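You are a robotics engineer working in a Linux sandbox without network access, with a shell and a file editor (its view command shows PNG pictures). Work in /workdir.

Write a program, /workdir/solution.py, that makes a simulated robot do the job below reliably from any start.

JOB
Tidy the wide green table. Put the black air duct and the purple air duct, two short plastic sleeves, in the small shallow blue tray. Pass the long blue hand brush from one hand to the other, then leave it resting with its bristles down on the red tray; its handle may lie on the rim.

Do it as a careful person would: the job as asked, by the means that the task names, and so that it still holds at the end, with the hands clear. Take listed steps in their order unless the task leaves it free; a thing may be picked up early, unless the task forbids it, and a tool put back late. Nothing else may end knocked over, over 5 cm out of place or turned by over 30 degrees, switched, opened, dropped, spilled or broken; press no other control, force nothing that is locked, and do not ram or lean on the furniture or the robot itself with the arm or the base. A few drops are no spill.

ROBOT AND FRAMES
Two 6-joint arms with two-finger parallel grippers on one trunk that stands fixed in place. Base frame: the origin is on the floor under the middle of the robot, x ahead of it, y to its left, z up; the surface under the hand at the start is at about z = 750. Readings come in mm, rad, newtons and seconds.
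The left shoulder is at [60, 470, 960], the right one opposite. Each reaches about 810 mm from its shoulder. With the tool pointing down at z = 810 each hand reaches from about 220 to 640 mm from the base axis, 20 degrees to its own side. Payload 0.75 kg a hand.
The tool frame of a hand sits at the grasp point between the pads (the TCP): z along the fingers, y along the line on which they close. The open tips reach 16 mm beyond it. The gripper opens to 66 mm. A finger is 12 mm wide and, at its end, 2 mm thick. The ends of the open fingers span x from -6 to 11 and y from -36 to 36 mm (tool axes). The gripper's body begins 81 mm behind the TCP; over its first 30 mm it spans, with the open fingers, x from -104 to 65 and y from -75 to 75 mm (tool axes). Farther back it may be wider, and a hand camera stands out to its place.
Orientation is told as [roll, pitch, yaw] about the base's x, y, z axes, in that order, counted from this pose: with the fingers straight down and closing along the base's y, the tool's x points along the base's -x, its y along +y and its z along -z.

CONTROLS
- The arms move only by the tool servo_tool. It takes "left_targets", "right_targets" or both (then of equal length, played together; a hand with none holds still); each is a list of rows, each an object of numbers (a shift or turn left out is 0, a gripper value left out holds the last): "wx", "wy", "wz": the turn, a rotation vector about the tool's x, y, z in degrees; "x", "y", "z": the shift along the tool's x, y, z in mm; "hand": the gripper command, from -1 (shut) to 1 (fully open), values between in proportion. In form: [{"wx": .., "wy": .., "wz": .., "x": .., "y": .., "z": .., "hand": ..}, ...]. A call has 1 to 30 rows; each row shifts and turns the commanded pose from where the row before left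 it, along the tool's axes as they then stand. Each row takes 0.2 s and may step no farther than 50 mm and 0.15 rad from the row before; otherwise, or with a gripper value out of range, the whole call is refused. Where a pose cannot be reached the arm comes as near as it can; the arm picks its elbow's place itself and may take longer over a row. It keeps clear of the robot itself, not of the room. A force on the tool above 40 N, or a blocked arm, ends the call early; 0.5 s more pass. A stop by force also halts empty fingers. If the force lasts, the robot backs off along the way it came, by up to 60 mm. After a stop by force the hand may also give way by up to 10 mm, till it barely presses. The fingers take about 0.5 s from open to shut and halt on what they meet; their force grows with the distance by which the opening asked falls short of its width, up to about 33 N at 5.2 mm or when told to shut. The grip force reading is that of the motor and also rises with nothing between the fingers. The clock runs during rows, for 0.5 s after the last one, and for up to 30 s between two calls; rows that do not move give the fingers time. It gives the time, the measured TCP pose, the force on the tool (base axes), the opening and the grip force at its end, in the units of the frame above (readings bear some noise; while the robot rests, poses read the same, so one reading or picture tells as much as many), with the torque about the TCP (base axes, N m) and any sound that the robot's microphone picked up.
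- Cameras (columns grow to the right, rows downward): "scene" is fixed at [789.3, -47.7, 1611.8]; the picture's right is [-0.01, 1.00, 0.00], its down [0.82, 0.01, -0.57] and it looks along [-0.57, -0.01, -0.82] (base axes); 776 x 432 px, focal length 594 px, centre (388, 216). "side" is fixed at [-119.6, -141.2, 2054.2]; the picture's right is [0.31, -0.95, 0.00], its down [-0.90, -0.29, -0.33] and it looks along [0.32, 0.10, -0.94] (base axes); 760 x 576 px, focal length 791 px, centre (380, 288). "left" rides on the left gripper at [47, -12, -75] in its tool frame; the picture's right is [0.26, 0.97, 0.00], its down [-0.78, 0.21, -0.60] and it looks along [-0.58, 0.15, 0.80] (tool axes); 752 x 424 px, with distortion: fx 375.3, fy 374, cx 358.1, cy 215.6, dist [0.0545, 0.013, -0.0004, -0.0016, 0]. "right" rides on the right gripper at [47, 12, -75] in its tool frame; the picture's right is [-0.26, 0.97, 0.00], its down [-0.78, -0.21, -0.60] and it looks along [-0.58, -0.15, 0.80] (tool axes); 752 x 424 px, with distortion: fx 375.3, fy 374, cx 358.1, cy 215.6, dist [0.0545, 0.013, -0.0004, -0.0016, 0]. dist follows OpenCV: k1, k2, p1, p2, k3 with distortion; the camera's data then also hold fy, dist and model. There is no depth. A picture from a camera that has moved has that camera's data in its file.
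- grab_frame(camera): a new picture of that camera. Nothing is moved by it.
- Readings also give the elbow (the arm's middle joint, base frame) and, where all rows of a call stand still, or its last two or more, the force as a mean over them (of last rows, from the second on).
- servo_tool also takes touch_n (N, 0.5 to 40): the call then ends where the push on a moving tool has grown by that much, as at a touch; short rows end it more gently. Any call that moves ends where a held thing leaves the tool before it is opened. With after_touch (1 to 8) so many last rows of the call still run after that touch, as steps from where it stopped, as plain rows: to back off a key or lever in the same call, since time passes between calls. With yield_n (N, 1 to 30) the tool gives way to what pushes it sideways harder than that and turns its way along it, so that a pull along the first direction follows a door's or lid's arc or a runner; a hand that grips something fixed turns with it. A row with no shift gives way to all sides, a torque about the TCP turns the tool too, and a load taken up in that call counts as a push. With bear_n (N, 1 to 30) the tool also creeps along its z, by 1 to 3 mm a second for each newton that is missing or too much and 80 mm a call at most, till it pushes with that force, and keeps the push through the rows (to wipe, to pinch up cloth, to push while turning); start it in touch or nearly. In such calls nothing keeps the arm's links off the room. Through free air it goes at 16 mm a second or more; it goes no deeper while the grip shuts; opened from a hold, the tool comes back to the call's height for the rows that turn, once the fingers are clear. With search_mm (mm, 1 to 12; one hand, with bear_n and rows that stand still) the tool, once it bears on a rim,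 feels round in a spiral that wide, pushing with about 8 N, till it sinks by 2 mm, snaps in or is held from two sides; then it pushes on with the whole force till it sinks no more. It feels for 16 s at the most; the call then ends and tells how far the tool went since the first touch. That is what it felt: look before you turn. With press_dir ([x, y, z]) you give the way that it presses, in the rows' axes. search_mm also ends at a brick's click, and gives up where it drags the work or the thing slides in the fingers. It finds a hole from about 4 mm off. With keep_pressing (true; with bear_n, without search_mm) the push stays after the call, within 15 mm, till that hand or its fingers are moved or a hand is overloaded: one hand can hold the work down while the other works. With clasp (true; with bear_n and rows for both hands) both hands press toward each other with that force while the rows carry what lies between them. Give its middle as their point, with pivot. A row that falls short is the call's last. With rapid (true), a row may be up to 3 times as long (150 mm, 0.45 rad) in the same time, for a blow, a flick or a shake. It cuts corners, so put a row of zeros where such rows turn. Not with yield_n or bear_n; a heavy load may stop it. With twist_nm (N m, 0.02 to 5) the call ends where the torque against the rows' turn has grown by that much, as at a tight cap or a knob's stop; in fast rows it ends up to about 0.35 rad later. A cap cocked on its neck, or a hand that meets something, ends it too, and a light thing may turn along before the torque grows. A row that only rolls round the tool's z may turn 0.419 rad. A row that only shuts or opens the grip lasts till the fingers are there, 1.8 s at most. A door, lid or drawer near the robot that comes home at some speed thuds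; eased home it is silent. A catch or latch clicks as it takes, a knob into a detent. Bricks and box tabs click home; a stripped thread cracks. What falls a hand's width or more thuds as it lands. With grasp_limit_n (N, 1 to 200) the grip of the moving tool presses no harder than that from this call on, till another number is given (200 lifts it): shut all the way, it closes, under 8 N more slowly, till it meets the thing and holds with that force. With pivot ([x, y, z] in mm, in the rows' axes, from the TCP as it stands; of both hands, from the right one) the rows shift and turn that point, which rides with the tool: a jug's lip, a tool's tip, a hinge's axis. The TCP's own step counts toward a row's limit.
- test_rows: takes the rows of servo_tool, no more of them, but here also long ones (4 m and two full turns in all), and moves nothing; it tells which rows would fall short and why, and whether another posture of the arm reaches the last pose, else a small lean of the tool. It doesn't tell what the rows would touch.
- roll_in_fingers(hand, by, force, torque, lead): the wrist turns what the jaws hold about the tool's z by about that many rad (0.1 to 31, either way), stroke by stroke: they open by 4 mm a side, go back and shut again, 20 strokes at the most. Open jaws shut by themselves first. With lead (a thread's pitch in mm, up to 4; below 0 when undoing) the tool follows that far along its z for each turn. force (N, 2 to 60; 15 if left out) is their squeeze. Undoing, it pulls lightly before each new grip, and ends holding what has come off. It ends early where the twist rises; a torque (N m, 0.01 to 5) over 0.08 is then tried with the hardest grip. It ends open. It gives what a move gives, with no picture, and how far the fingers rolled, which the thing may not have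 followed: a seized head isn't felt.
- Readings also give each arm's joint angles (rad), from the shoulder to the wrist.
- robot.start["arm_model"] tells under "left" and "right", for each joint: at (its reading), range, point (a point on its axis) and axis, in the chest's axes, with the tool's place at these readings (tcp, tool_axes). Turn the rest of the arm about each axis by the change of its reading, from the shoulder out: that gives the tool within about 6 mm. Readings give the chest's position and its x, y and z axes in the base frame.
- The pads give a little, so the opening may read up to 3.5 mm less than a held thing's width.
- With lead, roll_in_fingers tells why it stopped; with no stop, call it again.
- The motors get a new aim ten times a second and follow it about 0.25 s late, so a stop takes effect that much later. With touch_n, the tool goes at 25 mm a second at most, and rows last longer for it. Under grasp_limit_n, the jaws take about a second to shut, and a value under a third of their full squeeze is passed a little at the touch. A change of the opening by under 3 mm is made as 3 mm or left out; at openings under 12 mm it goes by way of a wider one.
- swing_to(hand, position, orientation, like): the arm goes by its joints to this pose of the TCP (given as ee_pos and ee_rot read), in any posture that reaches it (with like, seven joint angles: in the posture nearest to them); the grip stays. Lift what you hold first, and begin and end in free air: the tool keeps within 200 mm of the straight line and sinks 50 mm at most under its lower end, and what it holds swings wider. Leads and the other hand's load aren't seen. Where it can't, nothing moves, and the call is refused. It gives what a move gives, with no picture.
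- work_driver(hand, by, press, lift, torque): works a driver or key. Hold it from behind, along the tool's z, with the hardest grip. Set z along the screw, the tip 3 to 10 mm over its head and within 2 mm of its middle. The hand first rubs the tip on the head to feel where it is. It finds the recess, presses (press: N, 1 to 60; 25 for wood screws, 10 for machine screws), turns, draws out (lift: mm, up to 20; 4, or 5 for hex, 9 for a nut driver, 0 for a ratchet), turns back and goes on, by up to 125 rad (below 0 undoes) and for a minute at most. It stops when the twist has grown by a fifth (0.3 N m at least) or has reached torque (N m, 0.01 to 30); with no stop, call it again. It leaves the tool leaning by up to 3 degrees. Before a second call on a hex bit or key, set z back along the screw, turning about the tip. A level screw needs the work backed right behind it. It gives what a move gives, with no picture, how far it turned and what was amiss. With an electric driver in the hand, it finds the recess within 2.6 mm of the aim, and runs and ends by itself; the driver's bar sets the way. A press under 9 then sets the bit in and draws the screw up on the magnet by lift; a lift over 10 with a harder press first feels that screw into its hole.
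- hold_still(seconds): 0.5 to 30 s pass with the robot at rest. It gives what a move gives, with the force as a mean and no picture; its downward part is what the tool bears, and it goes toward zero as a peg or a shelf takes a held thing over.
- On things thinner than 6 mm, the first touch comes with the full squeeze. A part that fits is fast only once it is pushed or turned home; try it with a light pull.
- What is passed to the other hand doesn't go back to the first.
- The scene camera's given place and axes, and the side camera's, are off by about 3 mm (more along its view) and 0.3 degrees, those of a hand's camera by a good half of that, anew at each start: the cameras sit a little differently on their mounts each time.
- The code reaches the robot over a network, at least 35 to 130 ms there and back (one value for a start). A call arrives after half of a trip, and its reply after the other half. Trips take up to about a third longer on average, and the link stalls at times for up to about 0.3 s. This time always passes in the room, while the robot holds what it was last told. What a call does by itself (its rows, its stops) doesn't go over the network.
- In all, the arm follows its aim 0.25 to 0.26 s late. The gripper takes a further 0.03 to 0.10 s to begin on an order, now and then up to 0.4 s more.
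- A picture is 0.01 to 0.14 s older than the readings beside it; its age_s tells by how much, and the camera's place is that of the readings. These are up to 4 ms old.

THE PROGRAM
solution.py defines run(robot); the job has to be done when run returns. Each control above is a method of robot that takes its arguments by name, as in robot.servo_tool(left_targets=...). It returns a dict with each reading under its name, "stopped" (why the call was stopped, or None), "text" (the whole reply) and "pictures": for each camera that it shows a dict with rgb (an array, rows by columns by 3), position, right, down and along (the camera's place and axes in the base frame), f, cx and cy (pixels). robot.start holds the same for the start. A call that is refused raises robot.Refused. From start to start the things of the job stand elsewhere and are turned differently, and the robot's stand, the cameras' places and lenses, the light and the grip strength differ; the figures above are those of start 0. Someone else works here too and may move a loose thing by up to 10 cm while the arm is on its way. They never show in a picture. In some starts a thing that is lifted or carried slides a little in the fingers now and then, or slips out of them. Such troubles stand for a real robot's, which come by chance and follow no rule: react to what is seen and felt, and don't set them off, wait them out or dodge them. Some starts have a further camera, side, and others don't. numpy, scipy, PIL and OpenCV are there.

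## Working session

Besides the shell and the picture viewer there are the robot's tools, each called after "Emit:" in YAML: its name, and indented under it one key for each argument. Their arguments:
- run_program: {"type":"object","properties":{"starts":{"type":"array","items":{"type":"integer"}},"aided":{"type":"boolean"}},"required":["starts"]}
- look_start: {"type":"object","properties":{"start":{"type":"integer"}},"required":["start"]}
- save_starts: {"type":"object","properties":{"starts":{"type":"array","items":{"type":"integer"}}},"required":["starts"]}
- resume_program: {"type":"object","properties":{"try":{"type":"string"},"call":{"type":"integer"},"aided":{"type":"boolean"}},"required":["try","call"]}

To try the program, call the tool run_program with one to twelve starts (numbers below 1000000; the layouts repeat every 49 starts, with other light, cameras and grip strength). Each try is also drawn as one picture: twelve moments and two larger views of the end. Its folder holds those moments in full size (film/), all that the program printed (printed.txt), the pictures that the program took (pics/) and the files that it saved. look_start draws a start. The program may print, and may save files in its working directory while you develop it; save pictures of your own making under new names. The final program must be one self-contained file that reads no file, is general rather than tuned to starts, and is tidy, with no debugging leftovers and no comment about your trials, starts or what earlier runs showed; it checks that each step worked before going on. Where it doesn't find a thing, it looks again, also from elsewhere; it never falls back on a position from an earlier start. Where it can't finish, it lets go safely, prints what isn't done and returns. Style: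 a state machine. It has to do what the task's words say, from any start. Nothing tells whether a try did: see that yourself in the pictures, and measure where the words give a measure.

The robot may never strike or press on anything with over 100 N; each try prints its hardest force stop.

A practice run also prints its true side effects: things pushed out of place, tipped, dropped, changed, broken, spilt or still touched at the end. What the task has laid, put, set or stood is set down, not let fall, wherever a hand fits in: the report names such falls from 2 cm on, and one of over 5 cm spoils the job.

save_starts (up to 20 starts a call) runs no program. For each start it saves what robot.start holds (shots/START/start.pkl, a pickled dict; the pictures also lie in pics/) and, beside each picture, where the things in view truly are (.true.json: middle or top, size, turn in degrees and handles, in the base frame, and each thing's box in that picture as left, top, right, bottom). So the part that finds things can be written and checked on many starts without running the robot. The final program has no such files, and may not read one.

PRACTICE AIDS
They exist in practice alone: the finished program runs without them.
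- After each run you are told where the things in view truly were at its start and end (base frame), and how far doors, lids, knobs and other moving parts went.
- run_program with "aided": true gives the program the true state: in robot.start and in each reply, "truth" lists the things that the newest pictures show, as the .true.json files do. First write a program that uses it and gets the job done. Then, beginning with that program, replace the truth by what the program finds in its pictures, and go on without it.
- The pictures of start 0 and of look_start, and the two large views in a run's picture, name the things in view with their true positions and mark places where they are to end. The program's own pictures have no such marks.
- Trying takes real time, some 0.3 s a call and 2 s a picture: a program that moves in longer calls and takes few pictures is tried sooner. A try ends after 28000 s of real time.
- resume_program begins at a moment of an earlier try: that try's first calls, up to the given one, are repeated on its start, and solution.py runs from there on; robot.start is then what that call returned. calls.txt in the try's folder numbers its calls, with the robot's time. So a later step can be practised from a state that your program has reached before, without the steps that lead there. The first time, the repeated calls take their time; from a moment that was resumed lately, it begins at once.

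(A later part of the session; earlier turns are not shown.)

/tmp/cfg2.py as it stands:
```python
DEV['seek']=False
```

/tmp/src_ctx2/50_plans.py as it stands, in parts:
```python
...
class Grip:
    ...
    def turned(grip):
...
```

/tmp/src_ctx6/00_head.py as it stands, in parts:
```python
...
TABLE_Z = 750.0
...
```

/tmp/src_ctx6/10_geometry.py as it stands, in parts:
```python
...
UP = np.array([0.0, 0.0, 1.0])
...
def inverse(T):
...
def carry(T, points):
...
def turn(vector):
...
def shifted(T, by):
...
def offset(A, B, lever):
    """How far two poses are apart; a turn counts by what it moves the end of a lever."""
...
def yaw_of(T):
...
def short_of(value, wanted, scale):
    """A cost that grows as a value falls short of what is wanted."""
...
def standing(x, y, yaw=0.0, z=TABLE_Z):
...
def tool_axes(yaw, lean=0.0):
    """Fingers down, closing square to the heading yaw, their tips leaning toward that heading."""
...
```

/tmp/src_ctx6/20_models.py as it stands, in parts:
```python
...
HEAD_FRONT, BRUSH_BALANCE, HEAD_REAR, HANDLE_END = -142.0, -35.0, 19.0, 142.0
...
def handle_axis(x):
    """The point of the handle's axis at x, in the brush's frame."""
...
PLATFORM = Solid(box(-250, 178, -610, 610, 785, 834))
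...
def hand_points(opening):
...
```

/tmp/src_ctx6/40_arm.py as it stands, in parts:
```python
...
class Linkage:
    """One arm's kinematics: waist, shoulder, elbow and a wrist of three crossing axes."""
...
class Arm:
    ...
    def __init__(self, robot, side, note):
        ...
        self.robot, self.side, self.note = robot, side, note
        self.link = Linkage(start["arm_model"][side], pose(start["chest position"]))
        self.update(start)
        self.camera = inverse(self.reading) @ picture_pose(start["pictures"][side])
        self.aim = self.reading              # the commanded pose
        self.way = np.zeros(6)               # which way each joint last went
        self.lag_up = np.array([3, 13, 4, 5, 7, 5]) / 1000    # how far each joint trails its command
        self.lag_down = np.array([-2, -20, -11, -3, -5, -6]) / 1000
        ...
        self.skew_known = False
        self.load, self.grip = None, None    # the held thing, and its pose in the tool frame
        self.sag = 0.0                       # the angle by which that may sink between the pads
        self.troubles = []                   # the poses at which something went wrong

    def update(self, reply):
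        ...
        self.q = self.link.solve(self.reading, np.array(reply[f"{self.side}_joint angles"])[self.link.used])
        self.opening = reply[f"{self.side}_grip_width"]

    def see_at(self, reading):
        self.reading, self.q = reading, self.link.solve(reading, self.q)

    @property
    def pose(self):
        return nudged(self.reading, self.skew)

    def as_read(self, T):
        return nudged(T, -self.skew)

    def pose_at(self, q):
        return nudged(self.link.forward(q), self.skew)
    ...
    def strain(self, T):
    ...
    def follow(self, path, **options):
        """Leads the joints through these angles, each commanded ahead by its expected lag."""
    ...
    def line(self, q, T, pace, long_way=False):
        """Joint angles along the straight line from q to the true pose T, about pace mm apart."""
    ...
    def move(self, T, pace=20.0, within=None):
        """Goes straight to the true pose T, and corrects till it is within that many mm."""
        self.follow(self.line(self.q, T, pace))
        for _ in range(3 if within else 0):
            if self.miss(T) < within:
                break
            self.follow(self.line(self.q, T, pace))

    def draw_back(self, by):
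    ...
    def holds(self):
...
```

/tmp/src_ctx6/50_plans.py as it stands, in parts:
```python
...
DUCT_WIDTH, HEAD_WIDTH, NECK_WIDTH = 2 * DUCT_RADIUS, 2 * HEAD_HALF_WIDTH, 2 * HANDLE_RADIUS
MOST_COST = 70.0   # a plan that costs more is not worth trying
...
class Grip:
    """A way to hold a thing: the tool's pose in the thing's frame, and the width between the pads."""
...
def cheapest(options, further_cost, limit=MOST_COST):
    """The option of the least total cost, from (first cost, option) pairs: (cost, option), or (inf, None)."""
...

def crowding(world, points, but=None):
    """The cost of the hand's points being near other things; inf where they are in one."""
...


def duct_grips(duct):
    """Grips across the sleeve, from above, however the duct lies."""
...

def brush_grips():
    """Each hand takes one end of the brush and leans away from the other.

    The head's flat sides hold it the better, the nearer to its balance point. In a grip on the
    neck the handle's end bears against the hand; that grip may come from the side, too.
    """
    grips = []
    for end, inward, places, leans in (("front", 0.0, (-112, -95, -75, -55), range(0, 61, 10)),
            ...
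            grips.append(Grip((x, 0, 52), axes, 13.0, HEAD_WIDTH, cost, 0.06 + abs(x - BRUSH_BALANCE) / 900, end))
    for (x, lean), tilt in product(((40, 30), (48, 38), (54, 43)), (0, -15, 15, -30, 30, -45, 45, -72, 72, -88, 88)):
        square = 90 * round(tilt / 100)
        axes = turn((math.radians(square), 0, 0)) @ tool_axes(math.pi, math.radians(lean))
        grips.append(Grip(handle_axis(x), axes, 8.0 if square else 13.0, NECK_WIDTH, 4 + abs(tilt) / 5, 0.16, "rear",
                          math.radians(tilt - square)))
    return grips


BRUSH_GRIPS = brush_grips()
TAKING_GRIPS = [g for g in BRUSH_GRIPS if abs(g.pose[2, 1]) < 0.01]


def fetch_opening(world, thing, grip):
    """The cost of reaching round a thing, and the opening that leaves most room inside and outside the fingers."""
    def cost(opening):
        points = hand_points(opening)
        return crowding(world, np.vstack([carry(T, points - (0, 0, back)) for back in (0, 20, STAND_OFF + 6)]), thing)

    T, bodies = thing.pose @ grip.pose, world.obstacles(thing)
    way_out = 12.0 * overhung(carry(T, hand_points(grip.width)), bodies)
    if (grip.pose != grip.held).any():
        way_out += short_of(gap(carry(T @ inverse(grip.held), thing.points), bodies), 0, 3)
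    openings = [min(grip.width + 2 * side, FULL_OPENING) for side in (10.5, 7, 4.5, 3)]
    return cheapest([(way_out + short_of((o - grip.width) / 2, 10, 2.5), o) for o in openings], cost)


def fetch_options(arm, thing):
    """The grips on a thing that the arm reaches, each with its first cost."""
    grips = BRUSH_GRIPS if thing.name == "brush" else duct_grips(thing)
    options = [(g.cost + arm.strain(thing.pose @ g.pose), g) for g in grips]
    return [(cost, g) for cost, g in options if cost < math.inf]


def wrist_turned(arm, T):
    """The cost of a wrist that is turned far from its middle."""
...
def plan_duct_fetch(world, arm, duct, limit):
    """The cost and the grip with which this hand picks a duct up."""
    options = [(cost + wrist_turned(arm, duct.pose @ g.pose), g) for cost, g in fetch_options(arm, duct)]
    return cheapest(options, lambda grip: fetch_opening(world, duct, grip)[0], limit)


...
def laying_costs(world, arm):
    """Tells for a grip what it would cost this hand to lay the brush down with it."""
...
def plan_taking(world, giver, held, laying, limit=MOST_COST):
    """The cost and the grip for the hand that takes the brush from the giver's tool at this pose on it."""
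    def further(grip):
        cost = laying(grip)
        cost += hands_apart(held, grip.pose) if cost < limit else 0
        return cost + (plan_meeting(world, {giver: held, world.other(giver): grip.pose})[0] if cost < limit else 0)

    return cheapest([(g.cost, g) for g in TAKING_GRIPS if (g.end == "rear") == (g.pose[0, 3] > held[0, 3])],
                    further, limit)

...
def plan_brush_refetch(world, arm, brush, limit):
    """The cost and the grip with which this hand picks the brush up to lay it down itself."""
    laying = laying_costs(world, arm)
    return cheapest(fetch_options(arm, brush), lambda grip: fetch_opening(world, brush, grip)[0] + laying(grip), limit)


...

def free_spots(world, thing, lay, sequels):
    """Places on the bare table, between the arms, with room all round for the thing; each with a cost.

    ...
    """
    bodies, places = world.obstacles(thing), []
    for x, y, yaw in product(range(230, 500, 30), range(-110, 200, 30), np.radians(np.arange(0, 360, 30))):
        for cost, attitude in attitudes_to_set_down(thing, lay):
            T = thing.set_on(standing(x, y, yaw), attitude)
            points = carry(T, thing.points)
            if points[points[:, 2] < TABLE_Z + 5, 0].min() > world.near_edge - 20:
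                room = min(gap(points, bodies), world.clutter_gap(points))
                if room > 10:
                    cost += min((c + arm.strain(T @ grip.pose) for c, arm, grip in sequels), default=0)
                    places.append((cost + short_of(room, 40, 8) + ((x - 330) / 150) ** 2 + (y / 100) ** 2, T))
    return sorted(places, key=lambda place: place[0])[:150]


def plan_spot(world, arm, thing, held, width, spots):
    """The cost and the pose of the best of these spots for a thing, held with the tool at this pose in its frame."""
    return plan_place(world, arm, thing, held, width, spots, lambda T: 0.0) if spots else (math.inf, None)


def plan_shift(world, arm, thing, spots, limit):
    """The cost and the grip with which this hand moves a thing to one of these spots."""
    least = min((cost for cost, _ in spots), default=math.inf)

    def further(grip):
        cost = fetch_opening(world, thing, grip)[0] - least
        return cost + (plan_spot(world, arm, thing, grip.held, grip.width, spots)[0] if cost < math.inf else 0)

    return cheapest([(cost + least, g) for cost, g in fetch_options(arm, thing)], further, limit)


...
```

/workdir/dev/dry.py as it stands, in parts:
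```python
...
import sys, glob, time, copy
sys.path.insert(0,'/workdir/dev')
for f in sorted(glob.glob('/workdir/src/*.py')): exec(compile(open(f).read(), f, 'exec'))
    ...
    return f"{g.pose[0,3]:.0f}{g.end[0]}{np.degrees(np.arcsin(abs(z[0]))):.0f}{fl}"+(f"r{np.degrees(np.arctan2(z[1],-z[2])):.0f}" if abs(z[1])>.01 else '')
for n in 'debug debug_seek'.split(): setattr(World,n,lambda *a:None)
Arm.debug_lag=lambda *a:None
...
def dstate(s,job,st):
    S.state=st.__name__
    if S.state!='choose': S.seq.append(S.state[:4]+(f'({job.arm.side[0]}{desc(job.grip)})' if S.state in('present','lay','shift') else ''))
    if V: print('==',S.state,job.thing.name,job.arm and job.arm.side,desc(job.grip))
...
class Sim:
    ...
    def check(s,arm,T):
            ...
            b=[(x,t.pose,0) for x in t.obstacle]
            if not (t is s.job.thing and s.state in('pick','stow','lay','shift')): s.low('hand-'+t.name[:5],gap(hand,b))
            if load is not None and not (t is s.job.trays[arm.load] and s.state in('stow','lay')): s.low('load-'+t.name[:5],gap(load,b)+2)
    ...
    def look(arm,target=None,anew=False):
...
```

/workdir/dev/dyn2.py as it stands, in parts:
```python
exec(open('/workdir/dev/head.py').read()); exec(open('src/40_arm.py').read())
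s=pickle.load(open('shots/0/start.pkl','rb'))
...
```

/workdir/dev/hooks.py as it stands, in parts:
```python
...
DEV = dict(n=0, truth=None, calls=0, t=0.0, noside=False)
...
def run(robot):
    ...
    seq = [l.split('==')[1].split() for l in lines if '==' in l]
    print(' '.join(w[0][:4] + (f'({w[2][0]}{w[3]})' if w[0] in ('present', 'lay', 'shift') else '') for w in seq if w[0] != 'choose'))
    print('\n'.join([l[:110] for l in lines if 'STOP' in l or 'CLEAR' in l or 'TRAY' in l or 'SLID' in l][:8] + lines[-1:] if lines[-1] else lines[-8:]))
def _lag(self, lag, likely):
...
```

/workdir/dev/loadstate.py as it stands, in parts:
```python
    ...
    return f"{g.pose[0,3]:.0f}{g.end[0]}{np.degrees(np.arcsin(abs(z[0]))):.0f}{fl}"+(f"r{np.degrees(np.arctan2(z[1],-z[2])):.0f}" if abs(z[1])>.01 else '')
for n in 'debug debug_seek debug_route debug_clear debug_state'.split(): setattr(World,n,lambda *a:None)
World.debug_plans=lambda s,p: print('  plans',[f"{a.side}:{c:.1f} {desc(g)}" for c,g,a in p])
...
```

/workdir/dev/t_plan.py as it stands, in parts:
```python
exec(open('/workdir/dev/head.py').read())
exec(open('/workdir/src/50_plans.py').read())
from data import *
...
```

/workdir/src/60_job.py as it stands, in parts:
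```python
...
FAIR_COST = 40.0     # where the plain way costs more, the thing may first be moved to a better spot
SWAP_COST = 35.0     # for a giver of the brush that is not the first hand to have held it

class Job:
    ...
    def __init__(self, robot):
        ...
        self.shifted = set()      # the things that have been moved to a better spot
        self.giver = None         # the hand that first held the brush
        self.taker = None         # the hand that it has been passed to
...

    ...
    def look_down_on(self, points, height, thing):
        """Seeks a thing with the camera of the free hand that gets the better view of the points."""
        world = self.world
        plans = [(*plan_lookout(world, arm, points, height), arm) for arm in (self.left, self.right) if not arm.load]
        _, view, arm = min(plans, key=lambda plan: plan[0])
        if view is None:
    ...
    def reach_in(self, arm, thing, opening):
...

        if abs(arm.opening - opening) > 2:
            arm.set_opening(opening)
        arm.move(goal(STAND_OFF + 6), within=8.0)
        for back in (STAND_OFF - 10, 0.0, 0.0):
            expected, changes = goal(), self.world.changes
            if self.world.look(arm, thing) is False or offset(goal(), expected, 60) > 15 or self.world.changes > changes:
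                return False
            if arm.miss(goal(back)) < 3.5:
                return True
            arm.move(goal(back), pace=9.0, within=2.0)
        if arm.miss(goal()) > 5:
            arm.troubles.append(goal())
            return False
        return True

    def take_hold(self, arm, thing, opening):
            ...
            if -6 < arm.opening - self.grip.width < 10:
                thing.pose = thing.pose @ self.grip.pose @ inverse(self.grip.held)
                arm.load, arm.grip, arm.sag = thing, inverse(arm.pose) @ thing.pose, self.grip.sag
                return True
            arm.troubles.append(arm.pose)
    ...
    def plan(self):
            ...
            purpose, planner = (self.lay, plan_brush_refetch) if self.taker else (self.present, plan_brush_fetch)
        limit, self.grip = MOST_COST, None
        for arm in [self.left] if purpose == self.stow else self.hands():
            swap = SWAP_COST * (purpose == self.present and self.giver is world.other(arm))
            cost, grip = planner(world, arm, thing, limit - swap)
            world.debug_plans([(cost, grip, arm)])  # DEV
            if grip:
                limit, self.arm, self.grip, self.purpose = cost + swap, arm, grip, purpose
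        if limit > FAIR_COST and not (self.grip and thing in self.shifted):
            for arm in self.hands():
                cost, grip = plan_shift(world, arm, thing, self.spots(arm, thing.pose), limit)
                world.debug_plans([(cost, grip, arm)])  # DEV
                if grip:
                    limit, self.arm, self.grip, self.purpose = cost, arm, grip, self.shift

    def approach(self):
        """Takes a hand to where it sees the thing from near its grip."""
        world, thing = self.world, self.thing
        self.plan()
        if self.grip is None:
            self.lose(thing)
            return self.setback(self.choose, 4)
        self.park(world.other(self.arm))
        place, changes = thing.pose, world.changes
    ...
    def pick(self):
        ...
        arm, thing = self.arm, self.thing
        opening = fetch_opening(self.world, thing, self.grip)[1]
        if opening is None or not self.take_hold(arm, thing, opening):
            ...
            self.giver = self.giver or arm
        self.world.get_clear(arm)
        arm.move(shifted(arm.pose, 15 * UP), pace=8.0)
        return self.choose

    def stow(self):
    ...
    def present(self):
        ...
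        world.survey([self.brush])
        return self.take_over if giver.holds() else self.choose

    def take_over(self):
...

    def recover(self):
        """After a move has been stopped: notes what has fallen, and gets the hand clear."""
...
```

```bash
cd /workdir; cat > /tmp/p11.py <<'EOF'
import sys; sys.path.insert(0,'/workdir/dev')
from sub import sub
A,P,J='src/40_arm.py','src/50_plans.py','src/60_job.py'
sub(A,'''        self.link = Linkage(start["arm_model"][side], pose(start["chest position"]))
        self.update(start)
''','''        self.link = Linkage(start["arm_model"][side], pose(start["chest position"]))
        self.load, self.grip = None, None    # the held thing, and its pose in the tool frame
        self.sag = 0.0                       # the angle by which that may sink between the pads
        self.cocked = None                   # the grip on it, for as long as the pads have not squared it up
        self.update(start)
''')
sub(A,'''        self.load, self.grip = None, None    # the held thing, and its pose in the tool frame
        self.sag = 0.0                       # the angle by which that may sink between the pads
        self.troubles = []''','''        self.troubles = []''')
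sub(A,'''        self.opening = reply[f"{self.side}_grip_width"]

''','''        self.opening = reply[f"{self.side}_grip_width"]
        self.note_squaring()

    def take(self, thing, grip):
        self.load, self.grip, self.sag, self.cocked = thing, inverse(self.pose) @ thing.pose, grip.sag, grip
        self.note_squaring()

    def note_squaring(self):
        """The fingers close up as the thing between them rolls onto its flats."""
        if self.cocked and self.opening < self.cocked.width + 1:
            self.grip, self.cocked = self.grip @ self.cocked.pose @ inverse(self.cocked.held), None

''')
sub(A,'''        """Goes straight to the true pose T, and corrects till it is within that many mm."""
        self.follow(self.line(self.q, T, pace))
        for _ in range(3 if within else 0):
            if self.miss(T) < within:
                break
            self.follow(self.line(self.q, T, pace))
''','''        """Goes straight to the true pose T, and corrects till it is within that many mm or is held up."""
        before = math.inf
        for _ in range(4):
            self.follow(self.line(self.q, T, pace))
            miss = self.miss(T)
            if within is None or miss < within or miss > max(0.7 * before, 6):
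                break
            before = miss
''')
sub(P,'''def brush_grips():
    """Each hand takes one end of the brush and leans away from the other.

    The head's flat sides hold it the better, the nearer to its balance point. In a grip on the
    neck the handle's end bears against the hand; that grip may come from the side, too.
    """
''','''def head_grips():
    """Each hand takes one end of the brush and leans away from the other.

    The head's flat sides hold it the better, the nearer to its balance point.
    """
''')
sub(P,'''    for (x, lean), tilt in product(((40, 30), (48, 38), (54, 43)), (0, -15, 15, -30, 30, -45, 45, -72, 72, -88, 88)):
        square = 90 * round(tilt / 100)
        axes = turn((math.radians(square), 0, 0)) @ tool_axes(math.pi, math.radians(lean))
        grips.append(Grip(handle_axis(x), axes, 8.0 if square else 13.0, NECK_WIDTH, 4 + abs(tilt) / 5, 0.16, "rear",
                          math.radians(tilt - square)))
    return grips


BRUSH_GRIPS = brush_grips()
TAKING_GRIPS = [g for g in BRUSH_GRIPS if abs(g.pose[2, 1]) < 0.01]


def fetch_opening(world, thing, grip):
    """The cost of reaching round a thing, and the opening that leaves most room inside and outside the fingers."""
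''','''    return grips


def handle_grips(places, tilts):
    """Grips at these (x, lean) on the handle, from above or tilted to a side; the pads roll it onto its flats."""
    grips = []
    for (x, lean), tilt in product(places, {sign * tilt for tilt in tilts for sign in (-1, 1)}):
        square = 90 * round(tilt / 90)
        axes = turn((math.radians(square), 0, 0)) @ tool_axes(math.pi, math.radians(lean))
        grips.append(Grip(handle_axis(x), axes, 8.0 if square or x > 60 else 13.0, NECK_WIDTH, 4 + abs(tilt) / 5, 0.16,
                          "rear", math.radians(tilt - square)))
    return grips


NECK_PLACES = ((40, 30), (48, 38), (54, 43))   # in these grips the handle's end bears against the hand
BRUSH_GRIPS = head_grips() + handle_grips(NECK_PLACES, (0, 15, 26, 62, 75, 88))
TAKING_GRIPS = head_grips() + handle_grips(NECK_PLACES, (0,))
NECK_GRIPS = handle_grips(NECK_PLACES, (0, 15))
PULLING_GRIPS = handle_grips(product((75, 95, 115), (0, 25)), (0, 12))


def fetch_opening(world, thing, place, grip):
    """The cost of reaching round a thing, and the opening that leaves most room inside and outside the fingers."""
''')
sub(P,'T, bodies = thing.pose @ grip.pose, world.obstacles(thing)','T, bodies = place @ grip.pose, world.obstacles(thing)')
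sub(P,'''def fetch_options(arm, thing):
    """The grips on a thing that the arm reaches, each with its first cost."""
    grips = BRUSH_GRIPS if thing.name == "brush" else duct_grips(thing)
    options = [(g.cost + arm.strain(thing.pose @ g.pose), g) for g in grips]
    return [(cost, g) for cost, g in options if cost < math.inf]
''','''def carrying_grips(thing):
    return BRUSH_GRIPS if thing.name == "brush" else list(duct_grips(thing))


def plan_fetch(world, arm, thing, place, grips, least, further_cost, limit):
    """The cost and the best of these grips on a thing at a place; least is a floor under their further cost."""
    def further(grip):
        cost = fetch_opening(world, thing, place, grip)[0] - least(grip)
        return cost + (further_cost(grip) if cost < math.inf else 0)

    options = [(g.cost + arm.strain(place @ g.pose), g) for g in grips]
    return cheapest([(cost + least(g), g) for cost, g in options if cost < limit], further, limit)
''')
sub(P,'''    options = [(cost + wrist_turned(arm, duct.pose @ g.pose), g) for cost, g in fetch_options(arm, duct)]
    return cheapest(options, lambda grip: fetch_opening(world, duct, grip)[0], limit)
''','''    def turned(grip):
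        return wrist_turned(arm, duct.pose @ grip.pose)

    return plan_fetch(world, arm, duct, duct.pose, duct_grips(duct), turned, turned, limit)
''')
sub(P,'''
    def further(grip):
        cost = fetch_opening(world, brush, grip)[0] - least[grip.end]
        return cost + (plan_taking(world, giver, grip.held, laying, limit)[0] if cost < math.inf else 0)

    return cheapest([(cost + least[g.end], g) for cost, g in fetch_options(giver, brush)], further, limit)
''','''    return plan_fetch(world, giver, brush, brush.pose, BRUSH_GRIPS, lambda grip: least[grip.end],
                      lambda grip: plan_taking(world, giver, grip.held, laying, limit)[0], limit)
''')
sub(P,'''    laying = laying_costs(world, arm)
    return cheapest(fetch_options(arm, brush), lambda grip: fetch_opening(world, brush, grip)[0] + laying(grip), limit)
''','''    return plan_fetch(world, arm, brush, brush.pose, BRUSH_GRIPS, no_cost, laying_costs(world, arm), limit)
''')
sub(P,'''def crowding(world, points, but=None):''','''def no_cost(_):
    return 0.0


def crowding(world, points, but=None):''')
sub(P,'''def free_spots(world, thing, lay, sequels):''','''def room_on_table(world, thing, T):
    """The room round a thing that stands at T; none where the table may not reach."""
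    points = carry(T, thing.points)
    if points[points[:, 2] < TABLE_Z + 5, 0].min() < world.near_edge - 20:
        return 0.0
    return min(gap(points, world.obstacles(thing)), world.clutter_gap(points))


def free_spots(world, thing, lay, sequels):''')
sub(P,'''    bodies, places = world.obstacles(thing), []
''','''    places = []
''')
sub(P,'''            points = carry(T, thing.points)
            if points[points[:, 2] < TABLE_Z + 5, 0].min() > world.near_edge - 20:
                room = min(gap(points, bodies), world.clutter_gap(points))
                if room > 10:
                    cost += min((c + arm.strain(T @ grip.pose) for c, arm, grip in sequels), default=0)
                    places.append((cost + short_of(room, 40, 8) + ((x - 330) / 150) ** 2 + (y / 100) ** 2, T))
    return sorted(places, key=lambda place: place[0])[:150]
''','''            room = room_on_table(world, thing, T)
            if room > 10:
                cost += min((c + arm.strain(T @ grip.pose) for c, arm, grip in sequels), default=0)
                places.append((cost + short_of(room, 40, 8) + ((x - 330) / 150) ** 2 + (y / 100) ** 2, T))
    return sorted(places, key=lambda place: place[0])[:150]


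def pulled_spots(world, arm, brush, lay):
    """Places to which the brush, which lies so, may be pulled lengthwise; each with the cost of taking its neck."""
    front, places = standing(*carry(lay, (HEAD_FRONT, 0, 0))[:2], yaw_of(lay)), []
    for pull, yaw in product((60, 90, 120), (-0.12, -0.06, 0, 0.06, 0.12)):
        T = front @ standing(pull, 0, yaw, 0) @ pose((-HEAD_FRONT, 0, 0))
        room = room_on_table(world, brush, T)
        if room > 2:
            cost = plan_fetch(world, arm, brush, T, NECK_GRIPS, no_cost, no_cost, MOST_COST)[0]
            places.append((cost + short_of(room, 8, 3) + pull / 100, T))
    return places
''')
sub(P,'places, lambda T: 0.0) if' if False else 'spots, lambda T: 0.0) if','spots, no_cost) if')
sub(P,'''def plan_shift(world, arm, thing, spots, limit):
    """The cost and the grip with which this hand moves a thing to one of these spots."""
    least = min((cost for cost, _ in spots), default=math.inf)

    def further(grip):
        cost = fetch_opening(world, thing, grip)[0] - least
        return cost + (plan_spot(world, arm, thing, grip.held, grip.width, spots)[0] if cost < math.inf else 0)

    return cheapest([(cost + least, g) for cost, g in fetch_options(arm, thing)], further, limit)
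''','''def plan_shift(world, arm, thing, grips, spots, limit):
    """The cost and the best of these grips for this hand to move a thing to one of these spots."""
    least = min((cost for cost, _ in spots), default=math.inf)
    return plan_fetch(world, arm, thing, thing.pose, grips, lambda _: least,
                      lambda grip: plan_spot(world, arm, thing, grip.held, grip.width, spots)[0], limit)
''')
sub(J,'''SWAP_COST = 35.0 ''','''CRAMPED_COST = 14.0  # where reaching round the brush costs more, it may first be pulled out into the open
SWAP_COST = 35.0 ''')
sub(J,'''        self.giver = None         # the hand that first''','''        self.pulls = 0            # how often the brush has been pulled along the table
        self.giver = None         # the hand that first''')
sub(J,'''            expected, changes = goal(), self.world.changes
            if self.world.look(arm, thing) is False or offset(goal(), expected, 60) > 15 or self.world.changes > changes:
                return False
            if arm.miss(goal(back)) < 3.5:
                return True
            arm.move(goal(back), pace=9.0, within=2.0)
        if arm.miss(goal()) > 5:
            arm.troubles.append(goal())
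            return False
        return True
''','''            expected, changes = goal(), world.changes
            if world.look(arm, thing) is False or offset(goal(), expected, 60) > 15 or world.changes > changes:
                return False
            if arm.miss(goal()) < 3.5:
                return True
            arm.move(goal(back), pace=9.0, within=2.0)
            world.debug_miss(arm, back, arm.miss(goal(back)))  # DEV
            if arm.miss(goal(back)) > 7:
                break
        if arm.miss(goal()) > 5:
            arm.troubles.append(goal())
            return False
        return True
''')
sub(J,'''        if abs(arm.opening - opening) > 2:
''','''        world = self.world
        if abs(arm.opening - opening) > 2:
''')
sub(J,'''                thing.pose = thing.pose @ self.grip.pose @ inverse(self.grip.held)
                arm.load, arm.grip, arm.sag = thing, inverse(arm.pose) @ thing.pose, self.grip.sag
''','''                arm.take(thing, self.grip)
''')
sub(J,'''        limit, self.grip = MOST_COST, None
        for arm in [self.left] if purpose == self.stow else self.hands():
            swap = SWAP_COST * (purpose == self.present and self.giver is world.other(arm))
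            cost, grip = planner(world, arm, thing, limit - swap)
            world.debug_plans([(cost, grip, arm)])  # DEV
            if grip:
                limit, self.arm, self.grip, self.purpose = cost + swap, arm, grip, purpose
        if limit > FAIR_COST and not (self.grip and thing in self.shifted):
            for arm in self.hands():
                cost, grip = plan_shift(world, arm, thing, self.spots(arm, thing.pose), limit)
                world.debug_plans([(cost, grip, arm)])  # DEV
                if grip:
                    limit, self.arm, self.grip, self.purpose = cost, arm, grip, self.shift
''','''        limit, self.grip = MOST_COST, None
        for arm in [self.left] if purpose == self.stow else self.hands():
            swap = SWAP_COST * (purpose == self.present and self.giver is world.other(arm))
            cost, grip = planner(world, arm, thing, limit - swap)
            world.debug_plans([(cost, grip, arm)])  # DEV
            if grip:
                limit, self.arm, self.grip, self.purpose = cost + swap, arm, grip, purpose
        if limit > FAIR_COST and not (self.grip and thing in self.shifted):
            for arm in self.hands():
                cost, grip = plan_shift(world, arm, thing, carrying_grips(thing), self.spots(arm, thing.pose), limit)
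                world.debug_plans([(cost, grip, arm)])  # DEV
                if grip:
                    limit, self.arm, self.grip, self.purpose = cost, arm, grip, self.shift
        cramped = self.grip is None or fetch_opening(world, thing, thing.pose, self.grip)[0] > CRAMPED_COST
        if cramped and thing is self.brush and not thing.askew and self.pulls < 2:
            for arm in [self.arm] if self.grip else self.hands():
                spots = pulled_spots(world, arm, thing, thing.pose)
                cost, grip = plan_shift(world, arm, thing, PULLING_GRIPS, spots, limit)
                world.debug_plans([(cost, grip, arm)])  # DEV
                if grip:
                    limit, self.arm, self.grip, self.purpose = cost, arm, grip, self.pull
''')
sub(J,'opening = fetch_opening(self.world, thing, self.grip)[1]','opening = fetch_opening(self.world, thing, thing.pose, self.grip)[1]')
sub(J,'''        self.world.get_clear(arm)
        arm.move(shifted(arm.pose, 15 * UP), pace=8.0)
        return self.choose
''','''        if self.purpose != self.pull:
            self.world.get_clear(arm)
            arm.move(shifted(arm.pose, 15 * UP), pace=8.0)
        return self.choose
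''')
sub(J,'''        return self.take_over if giver.holds() else self.choose
''','''        rolled = abs(self.brush.pose[2, 1]) > 0.3
        return self.take_over if giver.holds() and not rolled else self.setback(self.choose, 0.5)
''')
sub(J,'''    def recover(self):''','''    def pull(self):
        """Pulls the brush along the table by its handle, out of a slot that leaves the fingers no room."""
        world, arm, brush = self.world, self.arm, self.brush
        lay = arm.pose @ arm.grip
        place = plan_spot(world, arm, brush, inverse(arm.grip), arm.opening, pulled_spots(world, arm, brush, lay))[1]
        place = standing(*lay[:2, 3], yaw_of(lay)) if place is None else place
        self.pulls += 1
        arm.move(shifted(place @ inverse(arm.grip), 4 * UP), pace=8.0)
        self.set_down(arm, place, 7)
        return self.setback(self.choose)

    def recover(self):''')
EOF
python3 /tmp/p11.py
cat >> dev/hooks.py <<'EOF'
World.debug_miss = lambda self, arm, back, miss: miss > 3 and log('MISS', arm.side, back, f'{miss:.1f}')
EOF
sed -i "s/if 'STOP' in l or 'CLEAR' in l/if 'STOP' in l or 'MISS' in l or 'CLEAR' in l/; s/if w\[0\] in ('present', 'lay', 'shift')/if w[0] in ('present', 'lay', 'shift', 'pull')/" dev/hooks.py
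sed -i "s/for n in 'debug debug_seek'.split()/for n in 'debug debug_seek debug_miss'.split()/; s/S.state in('present','lay','shift')/S.state in('present','lay','shift','pull')/; s/s.state in('pick','stow','lay','shift')/s.state in('pick','stow','lay','shift','pull')/" dev/dry.py
sed -i "s/debug_clear debug_state/debug_clear debug_state debug_miss/" dev/loadstate.py
export OMP_NUM_THREADS=1 OPENBLAS_NUM_THREADS=1; (python3 dev/dry.py "[40]" -v | tail -32 > /tmp/d0.txt & python3 dev/dry.py "[32,47,0]" -a > /tmp/d1.txt; wait); cat /tmp/d0.txt /tmp/d1.txt
```

```text
== approach purple duct left l20
  plans ['left:0.0 l0']
  route left room 40 [356,226,885] [351,89,873]
== pick purple duct left l0
== choose purple duct left l0
== stow purple duct left l0
  route left room 18 [362,72,818] [338,171,827]
== verify purple duct left l0
  route left room 31 [338,171,826] [320,180,886]
== choose purple duct left l0
== approach brush left l0
  plans ['left:36.8 41r30Nr15']
  plans ['right:inf None']
  plans ['left:inf None']
  route left room 40 [320,180,886] [232,-38,886]
== pick brush left 41r30Nr15
== choose brush left 41r30Nr15
== present brush left 41r30Nr15
  route left room 23 [212,-105,947] [289,-10,947]
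== take_over brush left -56f30F
  route right room 33 [340,-400,980] [289,-105,1022]
  route left room 20 [289,15,958] [340,400,980]
== choose brush right -56f30F
== lay brush right -56f30F
  route right room 24 [289,-107,905] [324,-189,911]
== verify brush right -56f30F
  route right room 23 [324,-161,854] [324,-176,937]
== choose brush right -56f30F
== check brush right -56f30F
  route right room 40 [324,-176,937] [340,-400,980]
The job is done.
40 L40 ok 15s D D appr pick pres(l41r30Nr15) CLEAR[0,0,60] take lay(r-56f30F) {'pick:hand-red t': -4, 'pick:platform': 0, 'pres:platform': 1}
32 L32 ok 42s D D appr pick pres(r-96f0F) take lay(l55r43N) {'pick:platform': 2}
47 L47 ok 14s D D appr pick pres(r6r11F) take lay(l-97f40F) {}
0 L0 ok 8s D D appr pick CLEAR[-15,0,15] pres(l41r30Nr-15) take lay(r-56f30F) {}
```

```bash
cd /workdir; cat > /tmp/t1.py <<'EOF'
exec(open('/workdir/dev/loadstate.py').read())
p=sorted(glob.glob('/workdir/runs/027_start2833/state_*.pkl'))[0]
job,w=load(p); arm=job.left; b=job.brush; print(I(b.pose[:3,3]),I(job.red.pose[:3,3]),w.near_edge)
t=time.time(); spots=pulled_spots(w,arm,b,b.pose); print(time.time()-t)
for c,T in spots: print(f'{c:.1f}',I(T[:3,3]),f'{np.degrees(yaw_of(T)):.0f}',room_on_table(w,b,T))
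for g in PULLING_GRIPS:
    P=carry(b.pose@g.pose,hand_points(30))
    print(desc(g),f'{g.cost:.1f} {arm.strain(b.pose@g.pose):.1f}',fetch_opening(w,b,b.pose,g),f'tray {gap(P,w.in_the_way(b)):.1f} plat {gap(P,[(PLATFORM,np.eye(4),0)]):.1f}',plan_spot(w,arm,b,g.held,g.width,spots)[0])
EOF
export OMP_NUM_THREADS=1 OPENBLAS_NUM_THREADS=1; python3 /tmp/t1.py
```

```text
[209,-144,750] [328,-202,750] 216.27560952200048
0.0007185935974121094
74r0N 4.0 7.5 (np.float64(23.39216889886589), 30.0) tray 7.7 plat 2.1 inf
74r0Nr-12 6.4 2.2 (inf, None) tray 11.7 plat -3.6 inf
74r0Nr12 6.4 23.2 (np.float64(11.403227315607046), 33.0) tray 4.6 plat 7.1 inf
78r25N 4.0 0.0 (np.float64(32.01117752814095), 33.0) tray 10.6 plat -0.6 inf
78r25Nr-12 6.4 0.2 (inf, None) tray 12.7 plat -5.5 inf
78r25Nr12 6.4 0.0 (np.float64(17.210016081300292), 30.0) tray 6.2 plat 4.3 inf
94r0N 4.0 0.4 (np.float64(23.91647302658662), 30.0) tray 16.3 plat 2.0 inf
94r0Nr-12 6.4 0.0 (inf, None) tray 18.8 plat -2.8 inf
94r0Nr12 6.4 3.3 (np.float64(10.983294662875426), 33.0) tray 15.1 plat 6.9 inf
98r25N 4.0 0.0 (np.float64(29.56162044916478), 30.0) tray 24.2 plat 0.3 inf
98r25Nr-12 6.4 0.5 (inf, None) tray 24.2 plat -5.7 inf
98r25Nr12 6.4 0.0 (np.float64(17.61795454496902), 30.0) tray 24.2 plat 4.2 inf
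114r0N 4.0 0.0 (np.float64(22.903073859524465), 33.0) tray 31.3 plat 2.1 inf
114r0Nr-12 6.4 0.0 (np.float64(38.66591068995199), 30.0) tray 33.2 plat -1.9 inf
114r0Nr12 6.4 0.1 (np.float64(11.314434263504143), 33.0) tray 29.8 plat 7.1 inf
118r25N 4.0 0.2 (np.float64(29.69032074652212), 30.0) tray 40.0 plat 0.3 inf
118r25Nr-12 6.4 1.0 (inf, None) tray 40.0 plat -4.7 inf
118r25Nr12 6.4 0.0 (np.float64(17.830353762213413), 38.0) tray 40.0 plat 4.0 inf
```

```bash
cd /workdir; cat > /tmp/p12.py <<'EOF'
import sys; sys.path.insert(0,'/workdir/dev')
from sub import sub
A,P,J='src/40_arm.py','src/50_plans.py','src/60_job.py'
sub(P,'''def room_on_table(world, thing, T):
    """The room round a thing that stands at T; none where the table may not reach."""
    points = carry(T, thing.points)
    if points[points[:, 2] < TABLE_Z + 5, 0].min() < world.near_edge - 20:
''','''def room_on_table(world, thing, T, near_edge):
    """The room round a thing that stands at T; none where that is too far beyond the table's known edge."""
    points = carry(T, thing.points)
    if points[points[:, 2] < TABLE_Z + 5, 0].min() < near_edge - 20:
''')
sub(P,'room = room_on_table(world, thing, T)','room = room_on_table(world, thing, T, world.near_edge)')
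sub(P,'room = room_on_table(world, brush, T)','room = room_on_table(world, brush, T, min(world.near_edge, lay[0, 3] - 5))')
sub(P,'''def handle_grips(places, tilts):''','''def handle_grips(places, tilts, depth):''')
sub(P,'''        grips.append(Grip(handle_axis(x), axes, 8.0 if square or x > 60 else 13.0, NECK_WIDTH, 4 + abs(tilt) / 5, 0.16,
                          "rear", math.radians(tilt - square)))
''','''        grips.append(Grip(handle_axis(x), axes, depth, NECK_WIDTH, 4 + abs(tilt) / 5, 0.16, "rear",
                          math.radians(tilt - square)))
''')
sub(P,'''BRUSH_GRIPS = head_grips() + handle_grips(NECK_PLACES, (0, 15, 26, 62, 75, 88))
TAKING_GRIPS = head_grips() + handle_grips(NECK_PLACES, (0,))
NECK_GRIPS = handle_grips(NECK_PLACES, (0, 15))
PULLING_GRIPS = handle_grips(product((75, 95, 115), (0, 25)), (0, 12))
''','''NECK_GRIPS = handle_grips(NECK_PLACES, (0, 15, 26), 13.0)
BRUSH_GRIPS = head_grips() + NECK_GRIPS + handle_grips(NECK_PLACES, (62, 75, 88), 8.0)
TAKING_GRIPS = [g for g in BRUSH_GRIPS if abs(g.pose[2, 1]) < 0.01]
PULLING_GRIPS = handle_grips(product((75, 95, 115), (0, 20)), (0, 12), 5.0)
''')
EOF
python3 /tmp/p12.py; sed -i 's/room_on_table(w,b,T)/room_on_table(w,b,T,0)/; s/^for g in PULLING_GRIPS:/for g in PULLING_GRIPS[6:12]:/' /tmp/t1.py
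export OMP_NUM_THREADS=1 OPENBLAS_NUM_THREADS=1; python3 /tmp/t1.py;  python3 dev/dry.py "[40]" -v | tail -32 | head -16
```

```text
[209,-144,750] [328,-202,750] 216.27560952200048
2.1482062339782715
9.7 [217,-84,750] 87 6.863543434074643
21.2 [208,-84,750] 90 12.762652598170746
10.0 [217,-54,750] 87 8.598119313113955
22.0 [208,-54,750] 90 12.51544954534441
9.3 [225,-25,750] 84 4.822386943708864
10.4 [216,-24,750] 87 10.332695192153238
22.8 [208,-24,750] 90 12.268246492518102
94r0N 4.0 0.4 (np.float64(20.68627958558635), 30.0) tray 17.6 plat 3.0 9.32191385950132
94r0Nr-12 6.4 0.0 (inf, None) tray 20.4 plat -2.3 9.32191385950132
94r0Nr12 6.4 3.5 (np.float64(9.808833635639644), 33.0) tray 15.7 plat 7.9 9.32191385950132
98r20N 4.0 0.0 (np.float64(28.533689698405844), 38.0) tray 25.6 plat 0.5 9.322599898059154
98r20Nr-12 6.4 0.0 (inf, None) tray 25.7 plat -3.6 9.322599898059154
98r20Nr12 6.4 0.0 (np.float64(11.868007496373759), 33.0) tray 25.6 plat 5.2 9.322599898059154
  route left room 31 [338,171,826] [320,180,886]
== choose purple duct left l0
== approach brush left l0
  plans ['left:36.8 41r30Nr15']
  plans ['right:inf None']
  plans ['left:21.3 114r0Nr12']
  route left room 40 [320,180,886] [235,9,923]
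== pick brush left 114r0Nr12
== choose brush left 114r0Nr12
== pull brush left 114r0Nr12
== choose brush left 114r0Nr12
== approach brush left 114r0Nr12
  plans ['left:8.2 41r30Nr15']
  plans ['right:inf None']
  route left room 30 [230,87,874] [249,78,886]
== pick brush left 41r30Nr15
```

```bash
cd /workdir; python3 build.py /tmp/cfg2.py dev/dumpstate.py
```

```text
2187 lines dev
```

Emit:
run_program:
  starts: [2833,2882,2931,2980]
  aided: true

```text
start 2833: the program ran to its end; ended at 190 s after 145 calls; force stops 0; side effects: none; picture: runs/028_start2833/film.png
truly, at the start (base frame, mm): air duct middle [216.0, 78.0, 763.0], turned -71.0 degrees; blue tray middle [335.0, 211.0, 764.0], turned 89.0 degrees; air duct middle [361.0, 73.0, 763.0], turned 67.0 degrees; hand brush middle [210.0, -139.0, 789.0], turned -90.0 degrees; red reject tray middle [325.0, -200.0, 785.0], turned -90.0 degrees; fan power button middle [426.0, 195.0, 773.0], slid to -0.0 (shut 0.0, open 2.0); battery cell middle [445.0, 147.0, 768.0], turned -90.0 degrees; cell spring middle [445.0, 113.0, 763.0], slid to 1.3 (shut 0.0, open 3.0); fan housing middle [445.0, 190.0, 774.0], turned -90.0 degrees; fan power button middle [420.0, -65.0, 773.0], slid to -0.0 (shut 0.0, open 2.0); cell spring middle [433.0, -146.0, 764.0], slid to -0.0 (shut 0.0, open 3.0); trim ring middle [450.0, -308.0, 816.0], turned -90.0 degrees; fan housing middle [439.0, -70.0, 774.0], turned -95.0 degrees; motor lead middle [474.0, 261.0, 789.0]; air duct middle [450.0, -306.0, 799.0], turned -90.0 degrees; impeller middle [450.0, -306.0, 797.0], turned -90.0 degrees
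truly, at the end (base frame, mm): air duct middle [334.0, 245.0, 767.0], turned -100.0 degrees; blue tray middle [335.0, 211.0, 764.0], turned 90.0 degrees; air duct middle [333.0, 180.0, 767.0], turned 83.0 degrees; hand brush middle [325.0, -153.0, 803.0], turned -90.0 degrees; red reject tray middle [326.0, -200.0, 785.0], turned -91.0 degrees; trim ring middle [450.0, -308.0, 816.0], turned -90.0 degrees; handle cover middle [450.0, -397.0, 781.0], turned -90.0 degrees; fan power button middle [431.0, -356.0, 773.0], slid to -0.0 (shut 0.0, open 2.0); air duct middle [450.0, -306.0, 799.0], turned -90.0 degrees; impeller middle [450.0, -306.0, 797.0], turned -90.0 degrees; hand fan middle [450.0, -361.0, 774.0], turned -90.0 degrees; handle cover middle [448.0, 336.0, 760.0], turned -6.0 degrees; handle cover middle [454.0, 338.0, 757.0], turned 7.0 degrees; handle cover middle [451.0, 336.0, 754.0], turned -3.0 degrees; handle cover middle [448.0, 338.0, 751.0], turned 4.0 degrees; motor lead middle [474.0, 261.0, 789.0]
truly, parts that move: fan power button slides from 0 (shut) to 2 (open) mm: -0 at the start, -0 to -0 on the way, -0 at the end; cell spring slides from 0 (shut) to 3 (open) mm: 1.3 at the start, -0 to 1.3 on the way, -0 at the end; motor shaft turns from 0 (shut) to 360 (open) degrees: 0 at the start, 0 to 0 on the way, 0 at the end
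surv insp appr pick stow veri appr pick stow veri appr pick pull(l114r0Nr12) appr pick pres(l41r30Nr15) take lay(r-56f30F) veri chec
[ 93 129.2] CLEAR left [21,-21,60]
[105 139.6] SLID brush [1,-0,1] [0,10,-0]
[116 157.4] MISS right 0.0 3.0
The job is done.

start 2882: the program ran to its end; ended at 181 s after 136 calls; force stops 0; side effects: none; picture: runs/028_start2882/film.png
truly, at the start (base frame, mm): air duct middle [216.0, 78.0, 763.0], turned -71.0 degrees; blue tray middle [335.0, 211.0, 764.0], turned 89.0 degrees; air duct middle [361.0, 73.0, 763.0], turned 67.0 degrees; hand brush middle [210.0, -139.0, 789.0], turned -90.0 degrees; red reject tray middle [325.0, -200.0, 785.0], turned -90.0 degrees; fan power button middle [426.0, 195.0, 773.0], slid to -0.0 (shut 0.0, open 2.0); battery cell middle [445.0, 147.0, 768.0], turned -90.0 degrees; fan housing middle [445.0, 190.0, 774.0], turned -90.0 degrees; cell spring middle [445.0, 113.0, 763.0], slid to 1.3 (shut 0.0, open 3.0); motor lead middle [474.0, 261.0, 789.0]; air duct middle [520.0, 150.0, 763.0], turned -90.0 degrees; impeller middle [522.0, 255.0, 789.0], turned -90.0 degrees; trim ring middle [450.0, -308.0, 816.0], turned -90.0 degrees; fan power button middle [420.0, -65.0, 773.0], slid to -0.0 (shut 0.0, open 2.0); fan housing middle [439.0, -70.0, 774.0], turned -95.0 degrees; cell spring middle [433.0, -146.0, 764.0], slid to -0.0 (shut 0.0, open 3.0)
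truly, at the end (base frame, mm): air duct middle [335.0, 241.0, 767.0], turned -114.0 degrees; blue tray middle [336.0, 210.0, 764.0], turned 90.0 degrees; air duct middle [335.0, 177.0, 767.0], turned 82.0 degrees; hand brush middle [328.0, -152.0, 803.0], turned -91.0 degrees; red reject tray middle [327.0, -200.0, 785.0], turned -91.0 degrees; trim ring middle [450.0, -308.0, 816.0], turned -90.0 degrees; handle cover middle [450.0, -397.0, 781.0], turned -90.0 degrees; fan power button middle [431.0, -356.0, 773.0], slid to -0.0 (shut 0.0, open 2.0); air duct middle [450.0, -306.0, 799.0], turned -90.0 degrees; impeller middle [450.0, -306.0, 797.0], turned -90.0 degrees; hand fan middle [450.0, -361.0, 774.0], turned -90.0 degrees; handle cover middle [448.0, 336.0, 760.0], turned -6.0 degrees; handle cover middle [454.0, 338.0, 757.0], turned 7.0 degrees; handle cover middle [451.0, 336.0, 754.0], turned -3.0 degrees; handle cover middle [448.0, 338.0, 751.0], turned 4.0 degrees; trim ring middle [545.0, -308.0, 816.0], turned -90.0 degrees
truly, parts that move: fan power button slides from 0 (shut) to 2 (open) mm: -0 at the start, -0 to -0 on the way, -0 at the end; cell spring slides from 0 (shut) to 3 (open) mm: 1.3 at the start, -0 to 1.3 on the way, -0 at the end; motor shaft turns from 0 (shut) to 360 (open) degrees: 0 at the start, 0 to 0 on the way, 0 at the end
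surv insp appr pick stow veri appr pick stow veri appr pick pull(l114r0Nr12) appr pick pres(l41r30Nr15) take lay(r-56f30F) veri chec
[ 90 126.4] CLEAR left [21,21,60]
The job is done.

start 2931: the program ran to its end; ended at 178 s after 134 calls; force stops 0; side effects: none; picture: runs/028_start2931/film.png
truly, at the start (base frame, mm): air duct middle [216.0, 78.0, 763.0], turned -71.0 degrees; blue tray middle [335.0, 211.0, 764.0], turned 89.0 degrees; air duct middle [361.0, 73.0, 763.0], turned 67.0 degrees; hand brush middle [210.0, -139.0, 789.0], turned -90.0 degrees; red reject tray middle [325.0, -200.0, 785.0], turned -90.0 degrees; fan power button middle [420.0, -65.0, 773.0], slid to -0.0 (shut 0.0, open 2.0); fan housing middle [439.0, -70.0, 774.0], turned -95.0 degrees; fan power button middle [426.0, 195.0, 773.0], slid to -0.0 (shut 0.0, open 2.0); fan housing middle [445.0, 190.0, 774.0], turned -90.0 degrees; motor lead middle [474.0, 261.0, 789.0]; battery cell middle [445.0, 147.0, 768.0], turned -90.0 degrees; cell spring middle [445.0, 113.0, 763.0], slid to 1.3 (shut 0.0, open 3.0); impeller middle [522.0, 255.0, 789.0], turned -90.0 degrees; trim ring middle [450.0, -308.0, 816.0], turned -90.0 degrees; impeller middle [505.0, -160.0, 757.0], turned -90.0 degrees; air duct middle [520.0, 150.0, 763.0], turned -90.0 degrees
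truly, at the end (base frame, mm): air duct middle [334.0, 241.0, 767.0], turned -97.0 degrees; blue tray middle [334.0, 210.0, 764.0], turned 89.0 degrees; air duct middle [335.0, 176.0, 767.0], turned 77.0 degrees; hand brush middle [326.0, -153.0, 803.0], turned -90.0 degrees; red reject tray middle [325.0, -200.0, 785.0], turned -90.0 degrees; trim ring middle [450.0, -308.0, 816.0], turned -90.0 degrees; handle cover middle [450.0, -397.0, 781.0], turned -90.0 degrees; fan power button middle [431.0, -356.0, 773.0], slid to -0.0 (shut 0.0, open 2.0); air duct middle [450.0, -306.0, 799.0], turned -90.0 degrees; impeller middle [450.0, -306.0, 797.0], turned -90.0 degrees; hand fan middle [450.0, -361.0, 774.0], turned -90.0 degrees; handle cover middle [448.0, 336.0, 760.0], turned -6.0 degrees; handle cover middle [454.0, 338.0, 757.0], turned 7.0 degrees; handle cover middle [451.0, 336.0, 754.0], turned -3.0 degrees; handle cover middle [448.0, 338.0, 751.0], turned 4.0 degrees; motor lead middle [474.0, 261.0, 789.0]
truly, parts that move: fan power button slides from 0 (shut) to 2 (open) mm: -0 at the start, -0 to -0 on the way, -0 at the end; cell spring slides from 0 (shut) to 3 (open) mm: 1.3 at the start, -0 to 1.3 on the way, -0 at the end; motor shaft turns from 0 (shut) to 360 (open) degrees: 0 at the start, 0 to 0 on the way, 0 at the end
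surv insp appr pick stow veri appr pick stow veri appr pick pull(l114r0Nr12) appr pick pres(l41r30Nr15) take lay(r-56f30F) veri chec
[ 87 121.1] CLEAR left [21,21,60]
The job is done.

start 2980: the program ran to its end; ended at 290 s after 110 calls; force stops 0; side effects: none; picture: runs/028_start2980/film.png
truly, at the start (base frame, mm): air duct middle [216.0, 78.0, 763.0], turned -71.0 degrees; blue tray middle [335.0, 211.0, 764.0], turned 89.0 degrees; air duct middle [361.0, 73.0, 763.0], turned 67.0 degrees; hand brush middle [210.0, -139.0, 789.0], turned -90.0 degrees; red reject tray middle [325.0, -200.0, 785.0], turned -90.0 degrees; fan power button middle [426.0, 195.0, 773.0], slid to -0.0 (shut 0.0, open 2.0); fan housing middle [445.0, 190.0, 774.0], turned -90.0 degrees; motor lead middle [474.0, 261.0, 789.0]; battery cell middle [445.0, 147.0, 768.0], turned -90.0 degrees; cell spring middle [445.0, 113.0, 763.0], slid to 1.3 (shut 0.0, open 3.0); impeller middle [522.0, 255.0, 789.0], turned -90.0 degrees; air duct middle [520.0, 150.0, 763.0], turned -90.0 degrees; motor core middle [522.0, 255.0, 764.0], turned -90.0 degrees; handle cover middle [448.0, 336.0, 760.0], turned -6.0 degrees; handle cover middle [454.0, 338.0, 757.0], turned 7.0 degrees; handle cover middle [451.0, 336.0, 754.0], turned -3.0 degrees
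truly, at the end (base frame, mm): air duct middle [333.0, 179.0, 767.0], turned -55.0 degrees; blue tray middle [335.0, 212.0, 764.0], turned 90.0 degrees; air duct middle [335.0, 245.0, 767.0], turned 157.0 degrees; hand brush middle [206.0, -148.0, 768.0], turned -94.0 degrees; red reject tray middle [331.0, -210.0, 785.0], turned -94.0 degrees; trim ring middle [450.0, -308.0, 816.0], turned -90.0 degrees; handle cover middle [450.0, -397.0, 781.0], turned -90.0 degrees; fan power button middle [431.0, -356.0, 773.0], slid to -0.0 (shut 0.0, open 2.0); air duct middle [450.0, -306.0, 799.0], turned -90.0 degrees; impeller middle [450.0, -306.0, 797.0], turned -90.0 degrees; hand fan middle [450.0, -361.0, 774.0], turned -90.0 degrees; handle cover middle [448.0, 336.0, 760.0], turned -6.0 degrees; handle cover middle [454.0, 338.0, 757.0], turned 7.0 degrees; handle cover middle [451.0, 336.0, 754.0], turned -3.0 degrees; handle cover middle [448.0, 338.0, 751.0], turned 4.0 degrees; trim ring middle [545.0, -308.0, 816.0], turned -90.0 degrees
truly, parts that move: fan power button slides from 0 (shut) to 2 (open) mm: -0 at the start, -0 to -0 on the way, -0 at the end; cell spring slides from 0 (shut) to 3 (open) mm: 1.3 at the start, -0 to 1.3 on the way, -0 at the end; motor shaft turns from 0 (shut) to 360 (open) degrees: 0 at the start, 0 to 0 on the way, 0 at the end
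surv insp appr pick stow veri appr pick stow veri appr pick appr pick pull(r114r0Nr12) appr sear stud appr sear stud appr chec
[ 16  25.8] MISS left 0.0 3.2
[ 72 108.7] MISS left 26.0 3.1
[ 74 108.7] TRAY red reject tray [6,-19,0]
[ 75 111.3] MISS left 0.0 24.1
[ 76 111.3] TRAY red reject tray [-3,9,0]
Not done: brush
```

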